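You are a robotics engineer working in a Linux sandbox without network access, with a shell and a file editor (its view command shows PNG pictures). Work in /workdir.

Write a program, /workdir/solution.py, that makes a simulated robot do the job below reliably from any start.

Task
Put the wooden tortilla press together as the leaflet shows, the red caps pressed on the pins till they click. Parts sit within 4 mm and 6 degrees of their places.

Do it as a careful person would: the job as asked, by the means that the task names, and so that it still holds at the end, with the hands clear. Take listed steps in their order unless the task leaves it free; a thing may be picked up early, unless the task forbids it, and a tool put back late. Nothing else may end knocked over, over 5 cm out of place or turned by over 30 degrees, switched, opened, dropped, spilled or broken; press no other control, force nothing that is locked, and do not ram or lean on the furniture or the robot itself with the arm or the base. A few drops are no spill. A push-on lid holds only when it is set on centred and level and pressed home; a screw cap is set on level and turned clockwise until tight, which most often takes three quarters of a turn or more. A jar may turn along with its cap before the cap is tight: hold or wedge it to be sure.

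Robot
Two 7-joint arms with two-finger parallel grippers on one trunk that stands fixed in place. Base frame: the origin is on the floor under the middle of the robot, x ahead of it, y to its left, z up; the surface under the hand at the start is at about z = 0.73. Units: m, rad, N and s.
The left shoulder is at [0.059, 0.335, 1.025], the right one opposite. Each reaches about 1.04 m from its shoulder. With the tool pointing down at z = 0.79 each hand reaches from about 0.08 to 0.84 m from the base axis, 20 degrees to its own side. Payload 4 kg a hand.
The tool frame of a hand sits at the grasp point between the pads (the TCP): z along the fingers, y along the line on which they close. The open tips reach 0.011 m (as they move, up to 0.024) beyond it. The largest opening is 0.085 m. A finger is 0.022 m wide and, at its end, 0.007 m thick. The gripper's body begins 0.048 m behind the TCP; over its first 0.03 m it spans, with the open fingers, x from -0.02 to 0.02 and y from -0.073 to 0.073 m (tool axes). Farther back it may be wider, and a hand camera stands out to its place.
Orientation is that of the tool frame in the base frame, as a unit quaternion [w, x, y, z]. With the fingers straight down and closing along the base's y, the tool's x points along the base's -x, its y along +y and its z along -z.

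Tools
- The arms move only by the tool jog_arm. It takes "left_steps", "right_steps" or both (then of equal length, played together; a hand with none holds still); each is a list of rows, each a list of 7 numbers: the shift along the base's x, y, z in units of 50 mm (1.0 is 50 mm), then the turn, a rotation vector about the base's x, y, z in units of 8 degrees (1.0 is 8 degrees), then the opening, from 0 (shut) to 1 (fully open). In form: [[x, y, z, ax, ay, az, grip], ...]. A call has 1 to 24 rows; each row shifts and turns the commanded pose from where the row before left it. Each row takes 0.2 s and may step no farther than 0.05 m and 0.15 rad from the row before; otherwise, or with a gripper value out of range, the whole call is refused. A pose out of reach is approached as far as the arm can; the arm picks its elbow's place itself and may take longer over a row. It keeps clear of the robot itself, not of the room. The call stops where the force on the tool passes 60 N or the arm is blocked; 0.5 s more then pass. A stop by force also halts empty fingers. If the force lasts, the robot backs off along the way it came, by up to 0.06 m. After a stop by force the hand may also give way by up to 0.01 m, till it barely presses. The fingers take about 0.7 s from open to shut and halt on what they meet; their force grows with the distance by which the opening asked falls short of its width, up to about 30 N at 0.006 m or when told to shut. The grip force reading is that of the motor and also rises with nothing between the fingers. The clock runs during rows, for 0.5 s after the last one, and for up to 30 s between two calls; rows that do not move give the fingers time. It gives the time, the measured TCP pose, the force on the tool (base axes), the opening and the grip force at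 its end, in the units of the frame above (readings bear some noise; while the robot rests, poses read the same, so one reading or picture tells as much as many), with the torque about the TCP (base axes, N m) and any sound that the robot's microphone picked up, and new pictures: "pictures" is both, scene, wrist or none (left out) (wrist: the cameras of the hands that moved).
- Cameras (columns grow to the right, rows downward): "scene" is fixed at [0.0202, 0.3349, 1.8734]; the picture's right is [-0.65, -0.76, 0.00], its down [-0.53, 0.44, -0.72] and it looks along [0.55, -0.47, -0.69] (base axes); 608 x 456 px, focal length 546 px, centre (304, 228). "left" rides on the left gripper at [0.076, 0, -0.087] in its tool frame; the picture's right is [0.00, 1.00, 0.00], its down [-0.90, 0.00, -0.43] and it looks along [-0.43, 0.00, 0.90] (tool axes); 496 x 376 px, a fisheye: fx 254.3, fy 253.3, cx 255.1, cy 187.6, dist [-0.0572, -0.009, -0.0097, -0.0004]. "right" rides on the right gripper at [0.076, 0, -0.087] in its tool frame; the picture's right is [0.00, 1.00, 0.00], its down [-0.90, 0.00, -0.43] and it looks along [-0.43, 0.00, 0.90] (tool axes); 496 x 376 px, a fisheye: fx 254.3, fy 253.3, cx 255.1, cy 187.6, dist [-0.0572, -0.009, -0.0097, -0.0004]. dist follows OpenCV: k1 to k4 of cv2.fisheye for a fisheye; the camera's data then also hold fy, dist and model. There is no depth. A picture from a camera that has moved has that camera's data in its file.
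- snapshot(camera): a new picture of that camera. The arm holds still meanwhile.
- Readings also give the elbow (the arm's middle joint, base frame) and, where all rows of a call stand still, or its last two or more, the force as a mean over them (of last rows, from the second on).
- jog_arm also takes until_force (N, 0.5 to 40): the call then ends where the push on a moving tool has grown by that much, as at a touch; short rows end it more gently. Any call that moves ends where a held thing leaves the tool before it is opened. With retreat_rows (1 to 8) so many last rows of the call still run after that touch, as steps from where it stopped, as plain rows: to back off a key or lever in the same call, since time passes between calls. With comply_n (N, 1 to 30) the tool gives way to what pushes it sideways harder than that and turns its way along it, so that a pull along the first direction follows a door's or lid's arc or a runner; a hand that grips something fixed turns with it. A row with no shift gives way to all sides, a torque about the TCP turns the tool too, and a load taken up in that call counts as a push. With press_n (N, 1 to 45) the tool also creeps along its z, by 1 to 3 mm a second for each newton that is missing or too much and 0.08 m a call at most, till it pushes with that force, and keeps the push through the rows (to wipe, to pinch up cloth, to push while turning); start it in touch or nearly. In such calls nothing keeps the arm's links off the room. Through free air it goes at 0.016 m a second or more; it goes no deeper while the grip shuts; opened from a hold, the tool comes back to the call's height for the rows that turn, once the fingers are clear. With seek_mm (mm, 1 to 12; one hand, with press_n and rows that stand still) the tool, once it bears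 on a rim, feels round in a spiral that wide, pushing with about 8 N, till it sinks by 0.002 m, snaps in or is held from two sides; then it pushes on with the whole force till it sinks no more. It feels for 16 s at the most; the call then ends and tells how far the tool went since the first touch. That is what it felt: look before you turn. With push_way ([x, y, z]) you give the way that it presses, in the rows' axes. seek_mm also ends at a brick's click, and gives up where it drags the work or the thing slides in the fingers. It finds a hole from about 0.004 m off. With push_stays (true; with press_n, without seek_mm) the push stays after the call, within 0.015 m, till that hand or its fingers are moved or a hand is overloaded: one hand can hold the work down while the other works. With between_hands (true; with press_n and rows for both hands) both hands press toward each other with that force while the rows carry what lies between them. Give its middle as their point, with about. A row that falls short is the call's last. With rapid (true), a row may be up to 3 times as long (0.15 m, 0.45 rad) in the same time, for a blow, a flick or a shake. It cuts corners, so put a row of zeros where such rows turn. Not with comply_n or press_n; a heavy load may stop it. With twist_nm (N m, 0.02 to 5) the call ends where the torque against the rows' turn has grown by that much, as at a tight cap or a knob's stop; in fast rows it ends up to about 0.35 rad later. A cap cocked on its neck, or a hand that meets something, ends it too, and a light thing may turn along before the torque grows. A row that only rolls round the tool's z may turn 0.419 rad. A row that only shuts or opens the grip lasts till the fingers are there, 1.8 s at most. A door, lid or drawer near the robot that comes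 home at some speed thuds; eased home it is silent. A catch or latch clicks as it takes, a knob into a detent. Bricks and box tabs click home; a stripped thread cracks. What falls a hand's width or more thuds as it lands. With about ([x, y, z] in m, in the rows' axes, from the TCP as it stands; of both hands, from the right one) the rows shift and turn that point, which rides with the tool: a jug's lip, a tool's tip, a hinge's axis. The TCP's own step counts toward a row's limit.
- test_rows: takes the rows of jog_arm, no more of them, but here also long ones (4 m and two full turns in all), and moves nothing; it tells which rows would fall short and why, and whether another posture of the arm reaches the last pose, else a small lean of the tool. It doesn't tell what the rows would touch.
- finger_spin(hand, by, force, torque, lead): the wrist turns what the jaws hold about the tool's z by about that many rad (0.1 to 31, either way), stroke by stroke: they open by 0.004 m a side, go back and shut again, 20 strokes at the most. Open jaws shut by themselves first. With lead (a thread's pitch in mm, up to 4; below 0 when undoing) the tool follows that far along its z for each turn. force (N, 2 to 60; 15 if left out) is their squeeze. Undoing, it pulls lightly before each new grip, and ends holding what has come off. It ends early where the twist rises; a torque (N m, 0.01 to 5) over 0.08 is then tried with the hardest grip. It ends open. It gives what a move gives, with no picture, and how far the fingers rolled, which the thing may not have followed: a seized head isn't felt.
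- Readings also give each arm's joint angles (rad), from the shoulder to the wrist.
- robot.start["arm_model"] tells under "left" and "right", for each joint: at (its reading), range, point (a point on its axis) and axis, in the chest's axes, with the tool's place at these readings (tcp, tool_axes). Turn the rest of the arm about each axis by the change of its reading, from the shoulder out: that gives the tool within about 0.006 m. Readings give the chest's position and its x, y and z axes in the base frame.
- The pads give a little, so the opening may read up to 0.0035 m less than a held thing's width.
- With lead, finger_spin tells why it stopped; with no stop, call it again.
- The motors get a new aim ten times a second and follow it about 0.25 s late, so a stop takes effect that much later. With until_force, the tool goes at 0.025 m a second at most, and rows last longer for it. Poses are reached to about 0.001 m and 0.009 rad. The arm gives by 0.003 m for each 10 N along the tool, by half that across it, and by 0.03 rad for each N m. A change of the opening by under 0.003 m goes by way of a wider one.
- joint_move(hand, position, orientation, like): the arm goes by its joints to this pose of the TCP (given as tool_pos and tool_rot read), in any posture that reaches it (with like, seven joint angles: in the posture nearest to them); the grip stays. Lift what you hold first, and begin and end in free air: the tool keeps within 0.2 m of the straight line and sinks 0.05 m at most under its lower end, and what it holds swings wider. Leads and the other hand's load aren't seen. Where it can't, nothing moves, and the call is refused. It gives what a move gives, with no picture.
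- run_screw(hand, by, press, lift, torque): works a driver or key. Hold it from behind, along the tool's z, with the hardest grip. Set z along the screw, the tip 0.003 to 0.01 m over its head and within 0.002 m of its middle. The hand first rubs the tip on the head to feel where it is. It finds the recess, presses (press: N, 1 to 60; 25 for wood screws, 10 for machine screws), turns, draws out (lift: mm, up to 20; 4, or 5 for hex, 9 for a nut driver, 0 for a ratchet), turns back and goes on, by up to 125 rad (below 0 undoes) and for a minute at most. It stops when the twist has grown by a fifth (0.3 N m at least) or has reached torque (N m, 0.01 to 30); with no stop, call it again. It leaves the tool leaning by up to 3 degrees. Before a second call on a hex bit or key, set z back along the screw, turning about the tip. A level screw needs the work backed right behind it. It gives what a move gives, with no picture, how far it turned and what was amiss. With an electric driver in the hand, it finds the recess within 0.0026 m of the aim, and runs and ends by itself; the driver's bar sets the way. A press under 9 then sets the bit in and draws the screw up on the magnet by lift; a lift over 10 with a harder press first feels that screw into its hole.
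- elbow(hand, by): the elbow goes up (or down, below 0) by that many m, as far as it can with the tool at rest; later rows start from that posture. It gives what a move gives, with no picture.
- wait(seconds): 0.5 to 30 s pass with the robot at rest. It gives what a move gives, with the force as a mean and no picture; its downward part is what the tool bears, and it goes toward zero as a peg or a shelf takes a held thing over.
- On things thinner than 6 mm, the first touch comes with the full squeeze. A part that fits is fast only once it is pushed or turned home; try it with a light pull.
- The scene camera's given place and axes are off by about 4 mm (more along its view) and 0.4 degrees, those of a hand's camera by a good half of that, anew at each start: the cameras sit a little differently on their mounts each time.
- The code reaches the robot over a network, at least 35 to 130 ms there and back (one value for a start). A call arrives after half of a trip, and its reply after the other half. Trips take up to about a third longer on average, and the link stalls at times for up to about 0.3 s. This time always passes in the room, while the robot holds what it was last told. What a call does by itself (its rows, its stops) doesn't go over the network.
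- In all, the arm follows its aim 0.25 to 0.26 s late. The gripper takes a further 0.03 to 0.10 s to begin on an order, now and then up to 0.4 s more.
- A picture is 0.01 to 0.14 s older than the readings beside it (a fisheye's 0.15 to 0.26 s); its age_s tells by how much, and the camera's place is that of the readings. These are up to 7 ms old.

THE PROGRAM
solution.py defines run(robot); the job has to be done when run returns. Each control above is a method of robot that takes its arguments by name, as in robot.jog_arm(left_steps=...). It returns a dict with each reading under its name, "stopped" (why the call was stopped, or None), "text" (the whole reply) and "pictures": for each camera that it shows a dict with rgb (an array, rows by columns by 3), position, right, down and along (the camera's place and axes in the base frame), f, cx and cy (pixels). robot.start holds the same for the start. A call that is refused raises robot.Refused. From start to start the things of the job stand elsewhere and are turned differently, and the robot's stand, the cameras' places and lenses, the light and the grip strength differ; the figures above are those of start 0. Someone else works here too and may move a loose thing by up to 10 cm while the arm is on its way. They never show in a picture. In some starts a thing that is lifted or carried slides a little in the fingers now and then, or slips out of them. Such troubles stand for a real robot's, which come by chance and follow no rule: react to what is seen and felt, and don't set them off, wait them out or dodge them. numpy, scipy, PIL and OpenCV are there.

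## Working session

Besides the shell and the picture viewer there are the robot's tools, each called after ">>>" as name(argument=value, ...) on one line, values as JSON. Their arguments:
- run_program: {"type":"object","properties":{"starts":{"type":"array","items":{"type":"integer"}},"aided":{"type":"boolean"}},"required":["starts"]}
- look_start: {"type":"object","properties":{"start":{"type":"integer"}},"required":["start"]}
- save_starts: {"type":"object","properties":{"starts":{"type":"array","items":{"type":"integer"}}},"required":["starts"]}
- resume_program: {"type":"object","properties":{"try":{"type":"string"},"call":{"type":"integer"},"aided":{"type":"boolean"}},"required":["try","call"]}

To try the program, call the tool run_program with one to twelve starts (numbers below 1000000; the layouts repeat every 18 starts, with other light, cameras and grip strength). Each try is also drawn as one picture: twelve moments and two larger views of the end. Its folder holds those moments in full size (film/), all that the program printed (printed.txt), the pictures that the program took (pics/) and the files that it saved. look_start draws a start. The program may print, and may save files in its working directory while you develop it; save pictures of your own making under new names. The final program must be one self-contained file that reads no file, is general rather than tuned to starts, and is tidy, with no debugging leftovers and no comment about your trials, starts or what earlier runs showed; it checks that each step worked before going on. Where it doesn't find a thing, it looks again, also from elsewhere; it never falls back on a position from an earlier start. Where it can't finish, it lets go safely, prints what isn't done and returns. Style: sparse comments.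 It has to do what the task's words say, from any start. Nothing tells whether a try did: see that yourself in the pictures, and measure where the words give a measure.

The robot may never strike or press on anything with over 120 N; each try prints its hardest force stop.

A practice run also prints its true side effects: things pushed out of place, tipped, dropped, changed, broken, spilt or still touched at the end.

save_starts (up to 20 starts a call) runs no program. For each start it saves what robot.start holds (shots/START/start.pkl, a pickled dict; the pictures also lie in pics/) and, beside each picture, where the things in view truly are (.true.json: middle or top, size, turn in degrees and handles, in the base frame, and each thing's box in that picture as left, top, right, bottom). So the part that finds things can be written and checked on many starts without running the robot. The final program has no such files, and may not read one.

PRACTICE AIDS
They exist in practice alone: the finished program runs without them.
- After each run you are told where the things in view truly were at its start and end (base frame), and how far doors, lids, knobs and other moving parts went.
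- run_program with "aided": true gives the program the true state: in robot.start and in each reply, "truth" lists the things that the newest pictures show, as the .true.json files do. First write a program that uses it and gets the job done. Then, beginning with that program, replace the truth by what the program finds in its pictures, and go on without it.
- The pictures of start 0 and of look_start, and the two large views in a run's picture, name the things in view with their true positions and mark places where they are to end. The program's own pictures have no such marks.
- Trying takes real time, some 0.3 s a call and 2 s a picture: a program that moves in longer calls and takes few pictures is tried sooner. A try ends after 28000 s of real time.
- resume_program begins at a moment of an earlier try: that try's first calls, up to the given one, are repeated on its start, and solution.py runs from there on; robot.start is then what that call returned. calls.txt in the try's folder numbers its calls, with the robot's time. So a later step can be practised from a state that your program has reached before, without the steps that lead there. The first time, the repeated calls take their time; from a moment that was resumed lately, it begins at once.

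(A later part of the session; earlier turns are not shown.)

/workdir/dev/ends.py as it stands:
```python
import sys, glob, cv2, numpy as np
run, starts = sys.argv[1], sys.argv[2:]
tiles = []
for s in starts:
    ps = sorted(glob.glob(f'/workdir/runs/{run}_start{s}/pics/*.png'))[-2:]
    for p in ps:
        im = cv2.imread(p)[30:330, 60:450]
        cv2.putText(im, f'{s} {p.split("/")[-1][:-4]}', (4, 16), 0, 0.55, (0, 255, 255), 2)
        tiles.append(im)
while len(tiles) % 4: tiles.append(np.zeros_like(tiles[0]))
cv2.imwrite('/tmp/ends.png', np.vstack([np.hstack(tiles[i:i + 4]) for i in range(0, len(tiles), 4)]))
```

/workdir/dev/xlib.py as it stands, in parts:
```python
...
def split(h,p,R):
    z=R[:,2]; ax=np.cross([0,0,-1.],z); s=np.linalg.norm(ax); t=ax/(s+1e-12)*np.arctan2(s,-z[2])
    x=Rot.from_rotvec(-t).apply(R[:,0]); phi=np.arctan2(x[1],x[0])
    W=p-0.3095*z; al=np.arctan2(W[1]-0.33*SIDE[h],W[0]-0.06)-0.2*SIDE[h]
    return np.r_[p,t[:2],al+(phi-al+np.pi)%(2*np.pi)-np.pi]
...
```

View /tmp/ends.png

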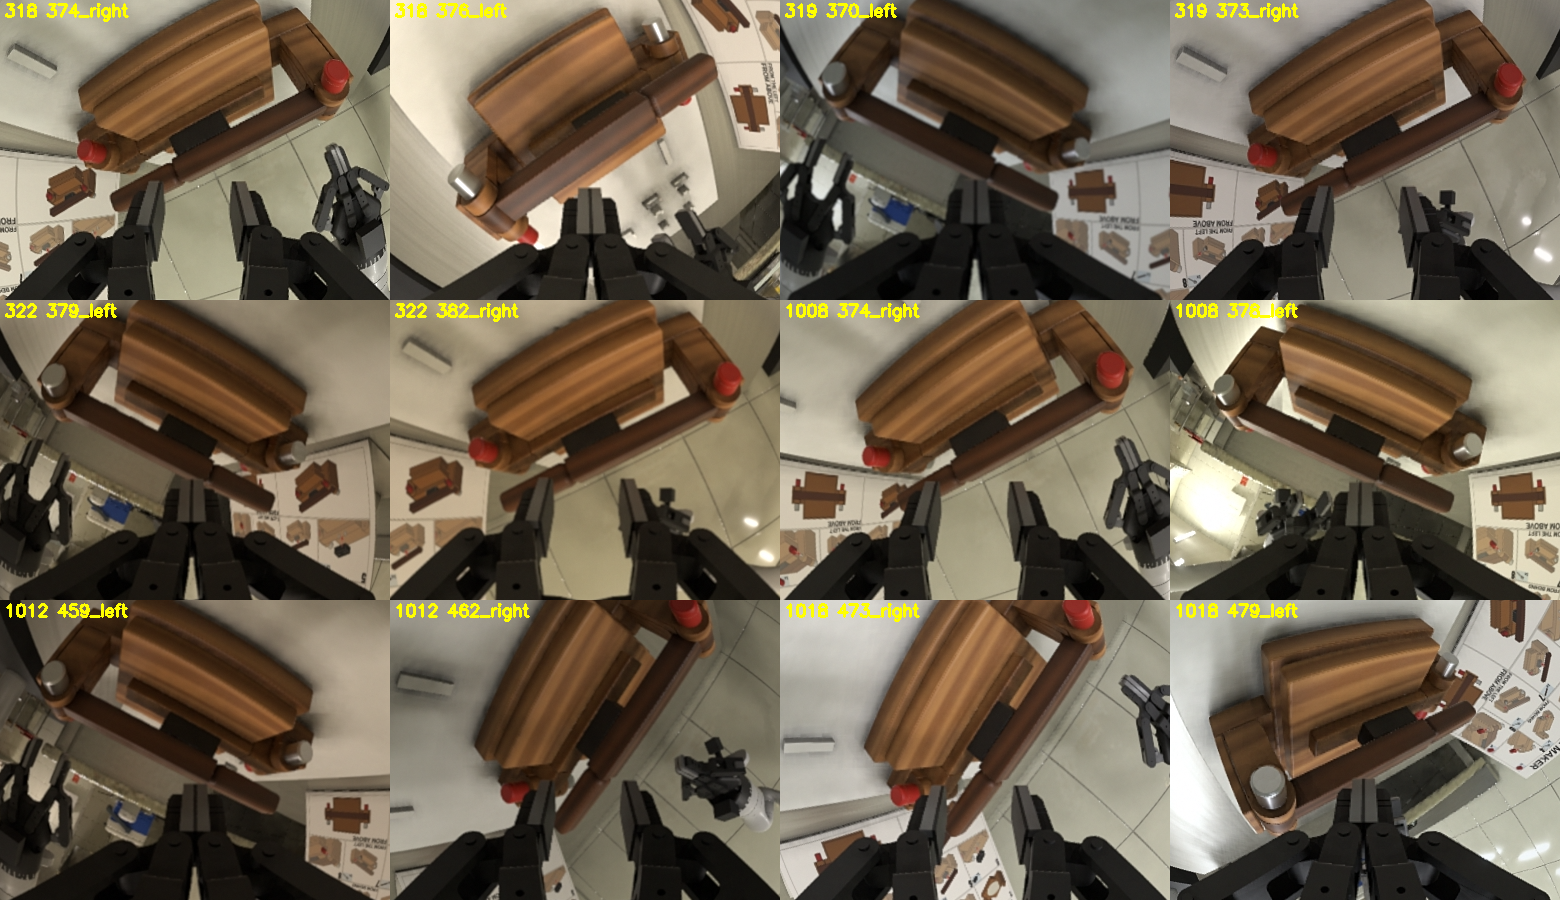

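>>> run_program(starts=[1009,1011,1013,1015,1017,1019,1021,1023,1025,5041,5045,5051])

```text
start 1009: the program ran to its end; ended at 880 s after 422 calls; force stops 0; side effects: none; picture: runs/035_start1009/film.png
truly, at the start (base frame, m): wooden press base middle [0.491, 0.09, 0.796], turned 2.0 degrees; wooden press lid middle [0.53, 0.411, 0.765], turned 38.0 degrees; iron saddle middle [0.641, 0.2, 0.752], turned 119.0 degrees; dark press lever middle [0.617, -0.096, 0.762], turned -89.0 degrees; hinge pin middle [0.703, -0.211, 0.762], turned -4.0 degrees; hinge pin middle [0.643, -0.212, 0.762], turned -4.0 degrees; red pin cap middle [0.572, -0.212, 0.762], turned 1.0 degrees; red pin cap middle [0.512, -0.213, 0.762], turned 1.0 degrees; white prep board middle [0.612, 0.049, 0.746], turned -89.0 degrees; dial middle [0.54, -0.66, 0.948], turned to 0.0 degrees (shut 0.0, open 355.0); kitchen timer middle [0.54, -0.66, 0.917], turned -100.0 degrees
truly, at the end (base frame, m): wooden press base middle [0.491, 0.09, 0.796], turned 2.0 degrees; wooden press lid middle [0.492, 0.116, 0.791], turned 2.0 degrees; iron saddle middle [0.491, 0.104, 0.812], turned -178.0 degrees; dark press lever middle [0.49, 0.092, 0.834], turned 2.0 degrees; hinge pin middle [0.484, 0.205, 0.785], turned 83.0 degrees; hinge pin middle [0.489, -0.025, 0.834], turned 68.0 degrees; red pin cap middle [0.537, -0.023, 0.835], turned 85.0 degrees; red pin cap middle [0.531, 0.206, 0.786], turned 90.0 degrees; dial middle [0.54, -0.66, 0.948], turned to 0.0 degrees (shut 0.0, open 355.0); kitchen timer middle [0.54, -0.66, 0.917], turned -100.0 degrees
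truly, parts that move: dial turns from 0 (shut) to 355 (open) degrees: 0 at the start, 0 to 0 on the way, 0 at the end
Setback with saddle: the right arm was held up: .
Setback with lever: the lever is not where it was.

start 1011: the program ran to its end; ended at 660 s after 325 calls; force stops 0; side effects: none; picture: runs/035_start1011/film.png
truly, at the start (base frame, m): wooden press base middle [0.709, 0.105, 0.797], turned -89.0 degrees; wooden press lid middle [0.719, 0.423, 0.765], turned -37.0 degrees; iron saddle middle [0.691, 0.251, 0.752], turned -111.0 degrees; dark press lever middle [0.609, -0.042, 0.759], turned -99.0 degrees; hinge pin middle [0.799, -0.155, 0.762], turned -4.0 degrees; hinge pin middle [0.739, -0.157, 0.762], turned -4.0 degrees; red pin cap middle [0.668, -0.156, 0.762], turned 1.0 degrees; red pin cap middle [0.608, -0.157, 0.762], turned 1.0 degrees; white prep board middle [0.709, 0.105, 0.746], turned -89.0 degrees
truly, at the end (base frame, m): wooden press base middle [0.709, 0.105, 0.797], turned -89.0 degrees; wooden press lid middle [0.735, 0.104, 0.793], turned -89.0 degrees; iron saddle middle [0.723, 0.104, 0.814], turned -89.0 degrees; dark press lever middle [0.71, 0.105, 0.836], turned -89.0 degrees; hinge pin middle [0.593, 0.107, 0.836], turned -179.0 degrees; hinge pin middle [0.824, 0.111, 0.787], turned -179.0 degrees; red pin cap middle [0.825, 0.063, 0.787], turned 1.0 degrees; red pin cap middle [0.594, 0.059, 0.836], turned 1.0 degrees; dial middle [0.64, -0.56, 0.948], turned to 0.0 degrees (shut 0.0, open 355.0); kitchen timer middle [0.64, -0.56, 0.917], turned -100.0 degrees
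truly, parts that move: dial turns from 0 (shut) to 355 (open) degrees: 0 at the start, 0 to 0 on the way, 0 at the end

start 1013: the program ran to its end; ended at 748 s after 354 calls; force stops 0; side effects: none; picture: runs/035_start1013/film.png
truly, at the start (base frame, m): wooden press base middle [0.664, 0.073, 0.797], turned -89.0 degrees; wooden press lid middle [0.651, 0.405, 0.765], turned 19.0 degrees; iron saddle middle [0.603, 0.234, 0.752], turned -35.0 degrees; dark press lever middle [0.477, -0.062, 0.754], turned -99.0 degrees; hinge pin middle [0.752, -0.188, 0.762], turned -5.0 degrees; hinge pin middle [0.692, -0.189, 0.762], turned -5.0 degrees; red pin cap middle [0.621, -0.187, 0.762], turned 1.0 degrees; red pin cap middle [0.561, -0.188, 0.762], turned 1.0 degrees; white prep board middle [0.664, 0.073, 0.746], turned -89.0 degrees
truly, at the end (base frame, m): wooden press base middle [0.675, 0.088, 0.797], turned -77.0 degrees; wooden press lid middle [0.701, 0.094, 0.793], turned -77.0 degrees; iron saddle middle [0.689, 0.091, 0.814], turned -77.0 degrees; dark press lever middle [0.676, 0.088, 0.836], turned -77.0 degrees; hinge pin middle [0.562, 0.067, 0.836], turned 13.0 degrees; hinge pin middle [0.786, 0.117, 0.787], turned -167.0 degrees; red pin cap middle [0.796, 0.071, 0.787], turned 13.0 degrees; red pin cap middle [0.572, 0.021, 0.836], turned 13.0 degrees; dial middle [0.59, -0.61, 0.948], turned to 0.0 degrees (shut 0.0, open 355.0); kitchen timer middle [0.59, -0.61, 0.917], turned -100.0 degrees
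truly, parts that move: dial turns from 0 (shut) to 355 (open) degrees: 0 at the start, 0 to 0 on the way, 0 at the end
Setback with lid: the base is not where it was.

start 1015: the program ran to its end; ended at 759 s after 385 calls; force stops 0; side effects: none; picture: runs/035_start1015/film.png
truly, at the start (base frame, m): wooden press base middle [0.712, 0.03, 0.797], turned -90.0 degrees; wooden press lid middle [0.667, 0.357, 0.765], turned 162.0 degrees; iron saddle middle [0.723, 0.164, 0.752], turned 69.0 degrees; dark press lever middle [0.51, -0.203, 0.744], turned -8.0 degrees; hinge pin middle [0.797, -0.232, 0.762], turned -6.0 degrees; hinge pin middle [0.737, -0.232, 0.762], turned -6.0 degrees; red pin cap middle [0.666, -0.23, 0.762], turned 0.0 degrees; red pin cap middle [0.606, -0.23, 0.762], turned 0.0 degrees; white prep board middle [0.712, 0.03, 0.746], turned -90.0 degrees; dial middle [0.64, -0.66, 0.948], turned to 0.0 degrees (shut 0.0, open 355.0); kitchen timer middle [0.64, -0.66, 0.917], turned -100.0 degrees
truly, at the end (base frame, m): wooden press base middle [0.712, 0.03, 0.797], turned -90.0 degrees; wooden press lid middle [0.739, 0.031, 0.793], turned -90.0 degrees; iron saddle middle [0.727, 0.03, 0.814], turned 90.0 degrees; dark press lever middle [0.714, 0.029, 0.836], turned -90.0 degrees; hinge pin middle [0.597, 0.034, 0.836], turned 180.0 degrees; hinge pin middle [0.827, 0.035, 0.787], turned -180.0 degrees; red pin cap middle [0.827, -0.012, 0.787], turned 0.0 degrees; red pin cap middle [0.597, -0.013, 0.836], turned 0.0 degrees
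truly, parts that move: dial turns from 0 (shut) to 355 (open) degrees: 0 at the start, 0 to 0 on the way, 0 at the end
Setback with lid: it slipped out of the fingers.

start 1017: the program ran to its end; ended at 674 s after 332 calls; force stops 0; side effects: none; picture: runs/035_start1017/film.png
truly, at the start (base frame, m): wooden press base middle [0.702, -0.05, 0.797], turned -91.0 degrees; wooden press lid middle [0.701, 0.263, 0.765], turned -132.0 degrees; iron saddle middle [0.752, 0.074, 0.752], turned -81.0 degrees; dark press lever middle [0.702, -0.195, 0.762], turned -91.0 degrees; hinge pin middle [0.784, -0.313, 0.762], turned -6.0 degrees; hinge pin middle [0.724, -0.312, 0.762], turned -6.0 degrees; red pin cap middle [0.653, -0.309, 0.762], turned -1.0 degrees; red pin cap middle [0.593, -0.308, 0.762], turned -1.0 degrees; dial middle [0.64, -0.71, 0.948], turned to 0.0 degrees (shut 0.0, open 355.0); kitchen timer middle [0.64, -0.71, 0.917], turned -100.0 degrees; white prep board middle [0.702, -0.05, 0.746], turned -91.0 degrees
truly, at the end (base frame, m): wooden press base middle [0.702, -0.05, 0.797], turned -91.0 degrees; wooden press lid middle [0.73, -0.051, 0.793], turned -91.0 degrees; iron saddle middle [0.719, -0.05, 0.814], turned -91.0 degrees; dark press lever middle [0.704, -0.05, 0.836], turned -91.0 degrees; hinge pin middle [0.817, -0.049, 0.787], turned -1.0 degrees; hinge pin middle [0.587, -0.044, 0.836], turned -1.0 degrees; red pin cap middle [0.816, -0.096, 0.787], turned -1.0 degrees; red pin cap middle [0.586, -0.091, 0.836], turned -1.0 degrees
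truly, parts that move: dial turns from 0 (shut) to 355 (open) degrees: 0 at the start, 0 to 0 on the way, 0 at the end

start 1019: the program ran to its end; ended at 760 s after 403 calls; force stops 0; side effects: none; picture: runs/035_start1019/film.png
truly, at the start (base frame, m): wooden press base middle [0.718, 0.168, 0.797], turned -91.0 degrees; wooden press lid middle [0.735, 0.504, 0.765], turned 150.0 degrees; iron saddle middle [0.591, 0.304, 0.752], turned -157.0 degrees; dark press lever middle [0.718, 0.023, 0.762], turned -91.0 degrees; hinge pin middle [0.8, -0.094, 0.762], turned -6.0 degrees; hinge pin middle [0.74, -0.094, 0.762], turned -6.0 degrees; red pin cap middle [0.669, -0.091, 0.762], turned -1.0 degrees; red pin cap middle [0.609, -0.091, 0.762], turned -1.0 degrees; dial middle [0.64, -0.51, 0.948], turned to 0.0 degrees (shut 0.0, open 355.0); kitchen timer middle [0.64, -0.51, 0.917], turned -100.0 degrees
truly, at the end (base frame, m): wooden press base middle [0.718, 0.169, 0.797], turned -90.0 degrees; wooden press lid middle [0.745, 0.168, 0.793], turned -90.0 degrees; iron saddle middle [0.734, 0.168, 0.814], turned 90.0 degrees; dark press lever middle [0.72, 0.169, 0.836], turned -90.0 degrees; hinge pin middle [0.603, 0.173, 0.836], turned 180.0 degrees; hinge pin middle [0.833, 0.173, 0.787], turned 0.0 degrees; dial middle [0.64, -0.51, 0.948], turned to 0.0 degrees (shut 0.0, open 355.0); kitchen timer middle [0.64, -0.51, 0.917], turned -100.0 degrees
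truly, parts that move: dial turns from 0 (shut) to 355 (open) degrees: 0 at the start, 0 to 0 on the way, 0 at the end

start 1021: the program ran to its end; ended at 681 s after 335 calls; force stops 0; side effects: none; picture: runs/035_start1021/film.png
truly, at the start (base frame, m): wooden press base middle [0.605, 0.049, 0.797], turned -89.0 degrees; wooden press lid middle [0.594, 0.392, 0.765], turned -25.0 degrees; iron saddle middle [0.471, 0.188, 0.752], turned 140.0 degrees; dark press lever middle [0.608, -0.096, 0.762], turned -89.0 degrees; hinge pin middle [0.693, -0.212, 0.762], turned -5.0 degrees; hinge pin middle [0.633, -0.213, 0.762], turned -5.0 degrees; red pin cap middle [0.562, -0.212, 0.762], turned 1.0 degrees; red pin cap middle [0.502, -0.212, 0.762], turned 1.0 degrees; white prep board middle [0.605, 0.049, 0.746], turned -89.0 degrees; press leaflet middle [0.924, 0.083, 0.863], turned -92.0 degrees
truly, at the end (base frame, m): wooden press base middle [0.605, 0.049, 0.797], turned -89.0 degrees; wooden press lid middle [0.632, 0.048, 0.793], turned -89.0 degrees; iron saddle middle [0.62, 0.049, 0.814], turned 91.0 degrees; dark press lever middle [0.606, 0.048, 0.836], turned -89.0 degrees; hinge pin middle [0.72, 0.054, 0.787], turned 1.0 degrees; hinge pin middle [0.49, 0.051, 0.836], turned -179.0 degrees; red pin cap middle [0.49, 0.004, 0.836], turned 1.0 degrees; dial middle [0.54, -0.66, 0.948], turned to 0.0 degrees (shut 0.0, open 355.0); kitchen timer middle [0.54, -0.66, 0.917], turned -100.0 degrees
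truly, parts that move: dial turns from 0 (shut) to 355 (open) degrees: 0 at the start, 0 to 0 on the way, 0 at the end

start 1023: the program ran to its end; ended at 714 s after 362 calls; force stops 0; side effects: none; picture: runs/035_start1023/film.png
truly, at the start (base frame, m): wooden press base middle [0.664, 0.127, 0.797], turned -91.0 degrees; wooden press lid middle [0.605, 0.42, 0.765], turned 104.0 degrees; iron saddle middle [0.671, 0.276, 0.752], turned -80.0 degrees; dark press lever middle [0.698, -0.021, 0.762], turned -93.0 degrees; hinge pin middle [0.746, -0.136, 0.762], turned -6.0 degrees; hinge pin middle [0.686, -0.135, 0.762], turned -6.0 degrees; red pin cap middle [0.615, -0.132, 0.762], turned -1.0 degrees; red pin cap middle [0.555, -0.132, 0.762], turned -1.0 degrees; white prep board middle [0.664, 0.127, 0.746], turned -91.0 degrees; dial middle [0.59, -0.56, 0.948], turned to 0.0 degrees (shut 0.0, open 355.0); kitchen timer middle [0.59, -0.56, 0.917], turned -100.0 degrees
truly, at the end (base frame, m): wooden press base middle [0.664, 0.127, 0.797], turned -91.0 degrees; wooden press lid middle [0.691, 0.126, 0.793], turned -91.0 degrees; iron saddle middle [0.679, 0.126, 0.814], turned -91.0 degrees; dark press lever middle [0.666, 0.127, 0.836], turned -90.0 degrees; hinge pin middle [0.779, 0.129, 0.787], turned 179.0 degrees; hinge pin middle [0.549, 0.133, 0.836], turned -1.0 degrees; red pin cap middle [0.779, 0.082, 0.787], turned -1.0 degrees; red pin cap middle [0.549, 0.085, 0.836], turned -1.0 degrees; dial middle [0.59, -0.56, 0.948], turned to 0.0 degrees (shut 0.0, open 355.0); kitchen timer middle [0.59, -0.56, 0.917], turned -100.0 degrees
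truly, parts that move: dial turns from 0 (shut) to 355 (open) degrees: 0 at the start, 0 to 0 on the way, 0 at the end
Setback with lid: it slipped out of the fingers.

start 1025: the program ran to its end; ended at 827 s after 427 calls; force stops 0; side effects: none; picture: runs/035_start1025/film.png
truly, at the start (base frame, m): wooden press base middle [0.601, 0.075, 0.797], turned -93.0 degrees; wooden press lid middle [0.511, 0.32, 0.765], turned -18.0 degrees; iron saddle middle [0.67, 0.198, 0.752], turned -60.0 degrees; dark press lever middle [0.596, -0.07, 0.762], turned -93.0 degrees; hinge pin middle [0.673, -0.191, 0.762], turned -8.0 degrees; hinge pin middle [0.613, -0.188, 0.762], turned -8.0 degrees; red pin cap middle [0.542, -0.182, 0.762], turned -3.0 degrees; red pin cap middle [0.482, -0.179, 0.762], turned -3.0 degrees; white prep board middle [0.601, 0.075, 0.746], turned -93.0 degrees; dial middle [0.54, -0.61, 0.948], turned to 0.0 degrees (shut 0.0, open 355.0); kitchen timer middle [0.54, -0.61, 0.917], turned -100.0 degrees
truly, at the end (base frame, m): wooden press base middle [0.601, 0.075, 0.797], turned -93.0 degrees; wooden press lid middle [0.628, 0.073, 0.793], turned -93.0 degrees; iron saddle middle [0.616, 0.074, 0.814], turned 87.0 degrees; dark press lever middle [0.602, 0.074, 0.836], turned -93.0 degrees; hinge pin middle [0.716, 0.073, 0.787], turned -3.0 degrees; hinge pin middle [0.486, 0.085, 0.836], turned 179.0 degrees; red pin cap middle [0.714, 0.026, 0.787], turned -3.0 degrees; red pin cap middle [0.484, 0.037, 0.836], turned -3.0 degrees; dial middle [0.54, -0.61, 0.948], turned to 0.0 degrees (shut 0.0, open 355.0); kitchen timer middle [0.54, -0.61, 0.917], turned -100.0 degrees
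truly, parts that move: dial turns from 0 (shut) to 355 (open) degrees: 0 at the start, 0 to 0 on the way, 0 at the end
Setback with saddle: it slipped out of the fingers.
Setback with lever: the lever has slid too far in the fingers.

start 5041: the program ran to its end; ended at 755 s after 354 calls; force stops 0; side effects: none; picture: runs/035_start5041/film.png
truly, at the start (base frame, m): wooden press base middle [0.491, 0.09, 0.796], turned 2.0 degrees; wooden press lid middle [0.53, 0.411, 0.765], turned 38.0 degrees; iron saddle middle [0.64, 0.2, 0.752], turned 119.0 degrees; dark press lever middle [0.617, -0.096, 0.762], turned -89.0 degrees; hinge pin middle [0.703, -0.211, 0.762], turned -4.0 degrees; hinge pin middle [0.643, -0.212, 0.762], turned -4.0 degrees; red pin cap middle [0.572, -0.212, 0.762], turned 1.0 degrees; red pin cap middle [0.512, -0.213, 0.762], turned 1.0 degrees; white prep board middle [0.612, 0.049, 0.746], turned -89.0 degrees
truly, at the end (base frame, m): wooden press base middle [0.491, 0.09, 0.796], turned 2.0 degrees; wooden press lid middle [0.492, 0.118, 0.791], turned 2.0 degrees; iron saddle middle [0.492, 0.106, 0.812], turned -178.0 degrees; dark press lever middle [0.491, 0.092, 0.834], turned 2.0 degrees; hinge pin middle [0.484, 0.205, 0.785], turned -60.0 degrees; hinge pin middle [0.49, -0.025, 0.834], turned 69.0 degrees; red pin cap middle [0.537, -0.023, 0.835], turned 76.0 degrees; red pin cap middle [0.531, 0.207, 0.786], turned 90.0 degrees; dial middle [0.54, -0.66, 0.948], turned to 0.0 degrees (shut 0.0, open 355.0); kitchen timer middle [0.54, -0.66, 0.917], turned -100.0 degrees
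truly, parts that move: dial turns from 0 (shut) to 355 (open) degrees: 0 at the start, 0 to 0 on the way, 0 at the end

start 5045: the program ran to its end; ended at 845 s after 416 calls; force stops 0; side effects: none; picture: runs/035_start5045/film.png
truly, at the start (base frame, m): wooden press base middle [0.664, 0.073, 0.797], turned -89.0 degrees; wooden press lid middle [0.651, 0.405, 0.765], turned 19.0 degrees; iron saddle middle [0.603, 0.234, 0.752], turned -35.0 degrees; dark press lever middle [0.477, -0.062, 0.754], turned -99.0 degrees; hinge pin middle [0.752, -0.188, 0.762], turned -5.0 degrees; hinge pin middle [0.692, -0.189, 0.762], turned -5.0 degrees; red pin cap middle [0.621, -0.187, 0.762], turned 1.0 degrees; red pin cap middle [0.561, -0.188, 0.762], turned 1.0 degrees; white prep board middle [0.664, 0.073, 0.746], turned -89.0 degrees; dial middle [0.59, -0.61, 0.948], turned to 0.0 degrees (shut 0.0, open 355.0); kitchen timer middle [0.59, -0.61, 0.917], turned -100.0 degrees
truly, at the end (base frame, m): wooden press base middle [0.664, 0.073, 0.797], turned -89.0 degrees; wooden press lid middle [0.691, 0.072, 0.793], turned -89.0 degrees; iron saddle middle [0.68, 0.072, 0.814], turned 91.0 degrees; dark press lever middle [0.665, 0.073, 0.836], turned -89.0 degrees; hinge pin middle [0.549, 0.076, 0.836], turned -179.0 degrees; hinge pin middle [0.779, 0.078, 0.787], turned -179.0 degrees; red pin cap middle [0.779, 0.031, 0.787], turned 1.0 degrees; red pin cap middle [0.549, 0.028, 0.836], turned 0.0 degrees; dial middle [0.59, -0.61, 0.948], turned to 0.0 degrees (shut 0.0, open 355.0); kitchen timer middle [0.59, -0.61, 0.917], turned -100.0 degrees
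truly, parts that move: dial turns from 0 (shut) to 355 (open) degrees: 0 at the start, 0 to 0 on the way, 0 at the end
Setback with lid: it slipped out of the fingers.
Setback with lever: it slipped out of the fingers.

start 5051: the program ran to its end; ended at 815 s after 423 calls; force stops 0; side effects: none; picture: runs/035_start5051/film.png
truly, at the start (base frame, m): wooden press base middle [0.718, 0.168, 0.797], turned -91.0 degrees; wooden press lid middle [0.735, 0.504, 0.765], turned 150.0 degrees; iron saddle middle [0.591, 0.303, 0.752], turned -157.0 degrees; dark press lever middle [0.718, 0.023, 0.762], turned -91.0 degrees; hinge pin middle [0.8, -0.095, 0.762], turned -6.0 degrees; hinge pin middle [0.74, -0.094, 0.762], turned -6.0 degrees; red pin cap middle [0.669, -0.091, 0.762], turned -1.0 degrees; red pin cap middle [0.609, -0.091, 0.762], turned -1.0 degrees; white prep board middle [0.718, 0.168, 0.746], turned -91.0 degrees; dial middle [0.64, -0.51, 0.948], turned to 0.0 degrees (shut 0.0, open 355.0); kitchen timer middle [0.64, -0.51, 0.917], turned -100.0 degrees
truly, at the end (base frame, m): wooden press base middle [0.718, 0.168, 0.797], turned -91.0 degrees; wooden press lid middle [0.745, 0.167, 0.793], turned -91.0 degrees; iron saddle middle [0.733, 0.167, 0.814], turned 88.0 degrees; dark press lever middle [0.72, 0.168, 0.836], turned -91.0 degrees; hinge pin middle [0.603, 0.175, 0.836], turned 179.0 degrees; hinge pin middle [0.833, 0.17, 0.787], turned -1.0 degrees; red pin cap middle [0.602, 0.128, 0.836], turned 179.0 degrees; red pin cap middle [0.832, 0.122, 0.787], turned -1.0 degrees; dial middle [0.64, -0.51, 0.948], turned to 0.0 degrees (shut 0.0, open 355.0); kitchen timer middle [0.64, -0.51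, 0.917], turned -100.0 degrees
truly, parts that move: dial turns from 0 (shut) to 355 (open) degrees: 0 at the start, 0 to 0 on the way, 0 at the end
Setback with cap 1: the right arm was held up: stopped in row 3 (right hand): the held thing left the tool; the commanded pose is now the measured one.
```

```bash
cd /workdir; cmp solution.py dev/old/final_034.py && echo same; grep -c "" runs/035_start*/printed.txt | tr '\n' ' '; echo; grep -l "Not done" runs/03[45]_start*/printed.txt; python dev/ends.py 035 1019 1021 5051 1013 1009 5041; ls runs/035_start5051/pics | grep png | tr '\n' ' ' | cut -c1-900
```

```text
same
runs/035_start1009/printed.txt:2 runs/035_start1011/printed.txt:0 runs/035_start1013/printed.txt:1 runs/035_start1015/printed.txt:1 runs/035_start1017/printed.txt:0 runs/035_start1019/printed.txt:0 runs/035_start1021/printed.txt:0 runs/035_start1023/printed.txt:1 runs/035_start1025/printed.txt:2 runs/035_start5041/printed.txt:0 runs/035_start5045/printed.txt:2 runs/035_start5051/printed.txt:1 
000_left.png 000_right.png 000_scene.png 004_left.png 006_left.png 011_left.png 015_left.png 018_right.png 020_right.png 027_right.png 031_right.png 036_left.png 044_left.png 061_left.png 072_left.png 073_right.png 078_left.png 079_right.png 082_left.png 083_right.png 086_left.png 087_right.png 091_right.png 097_left.png 105_right.png 109_right.png 111_right.png 116_right.png 118_right.png 122_right.png 138_left.png 161_left.png 162_right.png 168_left.png 169_right.png 170_left.png 172_right.png 175_left.png 176_right.png 178_right.png 181_right.png 184_right.png 187_right.png 194_right.png 201_left.png 206_left.png 208_right.png 211_right.png 214_right.png 218_right.png 223_right.png 239_right.png 240_left.png 247_right.png 260_left.png 265_left.png 286_left.png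 298_left.png 299_right.png 304_left.png 305_right.png 314_right.png 318_right.png 329_left.png 340_left.png 341_right.png 346_
```

View /tmp/ends.png

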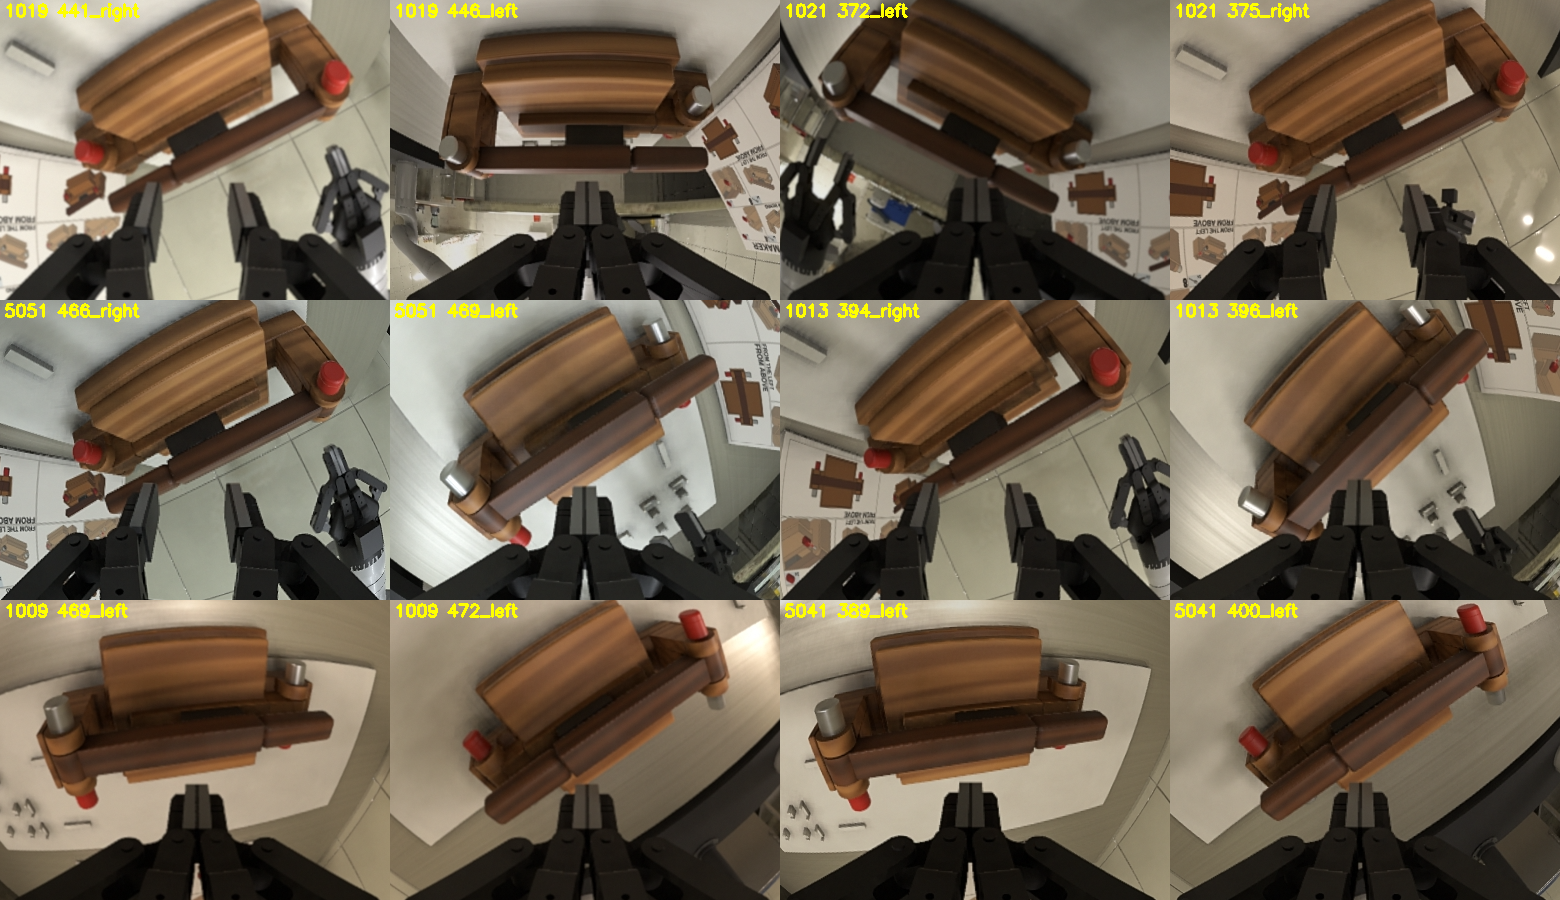

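```bash
cd /workdir; python - <<'EOF'
import cv2, numpy as np
names = '178_right 181_right 184_right 187_right 194_right 201_left 206_left 208_right 211_right 214_right 218_right 223_right'.split()
t = []
for n in names:
    im = cv2.imread(f'/workdir/runs/035_start5051/pics/{n}.png')[30:330, 60:450].copy()
    cv2.putText(im, n, (4, 16), 0, 0.55, (0, 255, 255), 2); t.append(im)
cv2.imwrite('/tmp/c.png', np.vstack([np.hstack(t[i:i + 4]) for i in range(0, 12, 4)]))
EOF
python -m py_compile solution.py; rm -rf __pycache__; grep -n "open(\|pickle\|truth\|#D" solution.py; wc -l solution.py
```

```text
1774 solution.py
```

View /tmp/c.png

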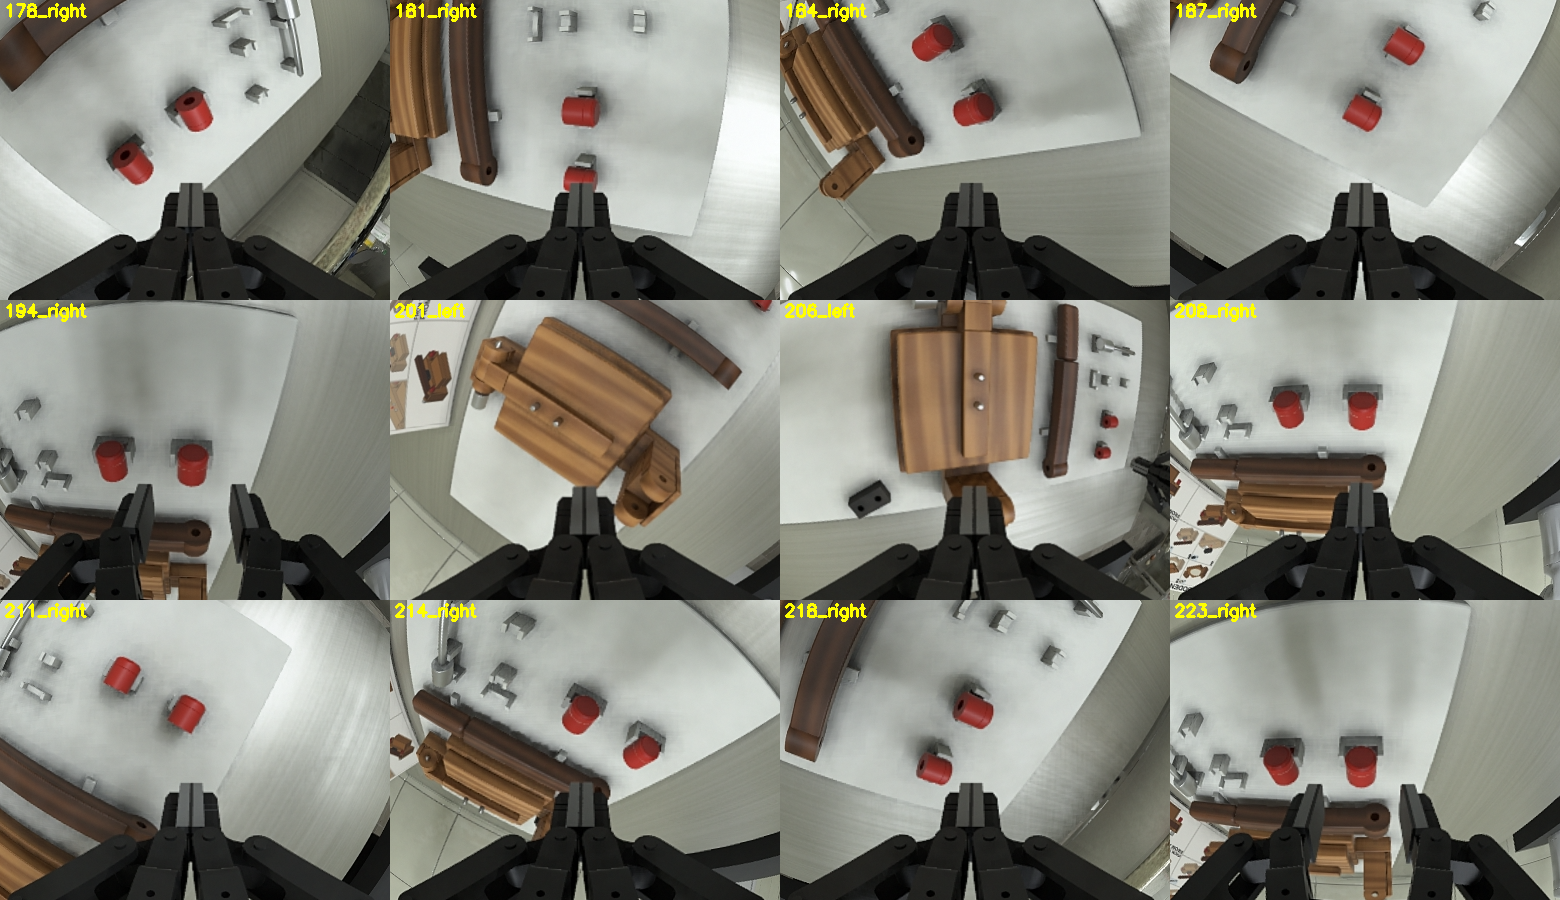

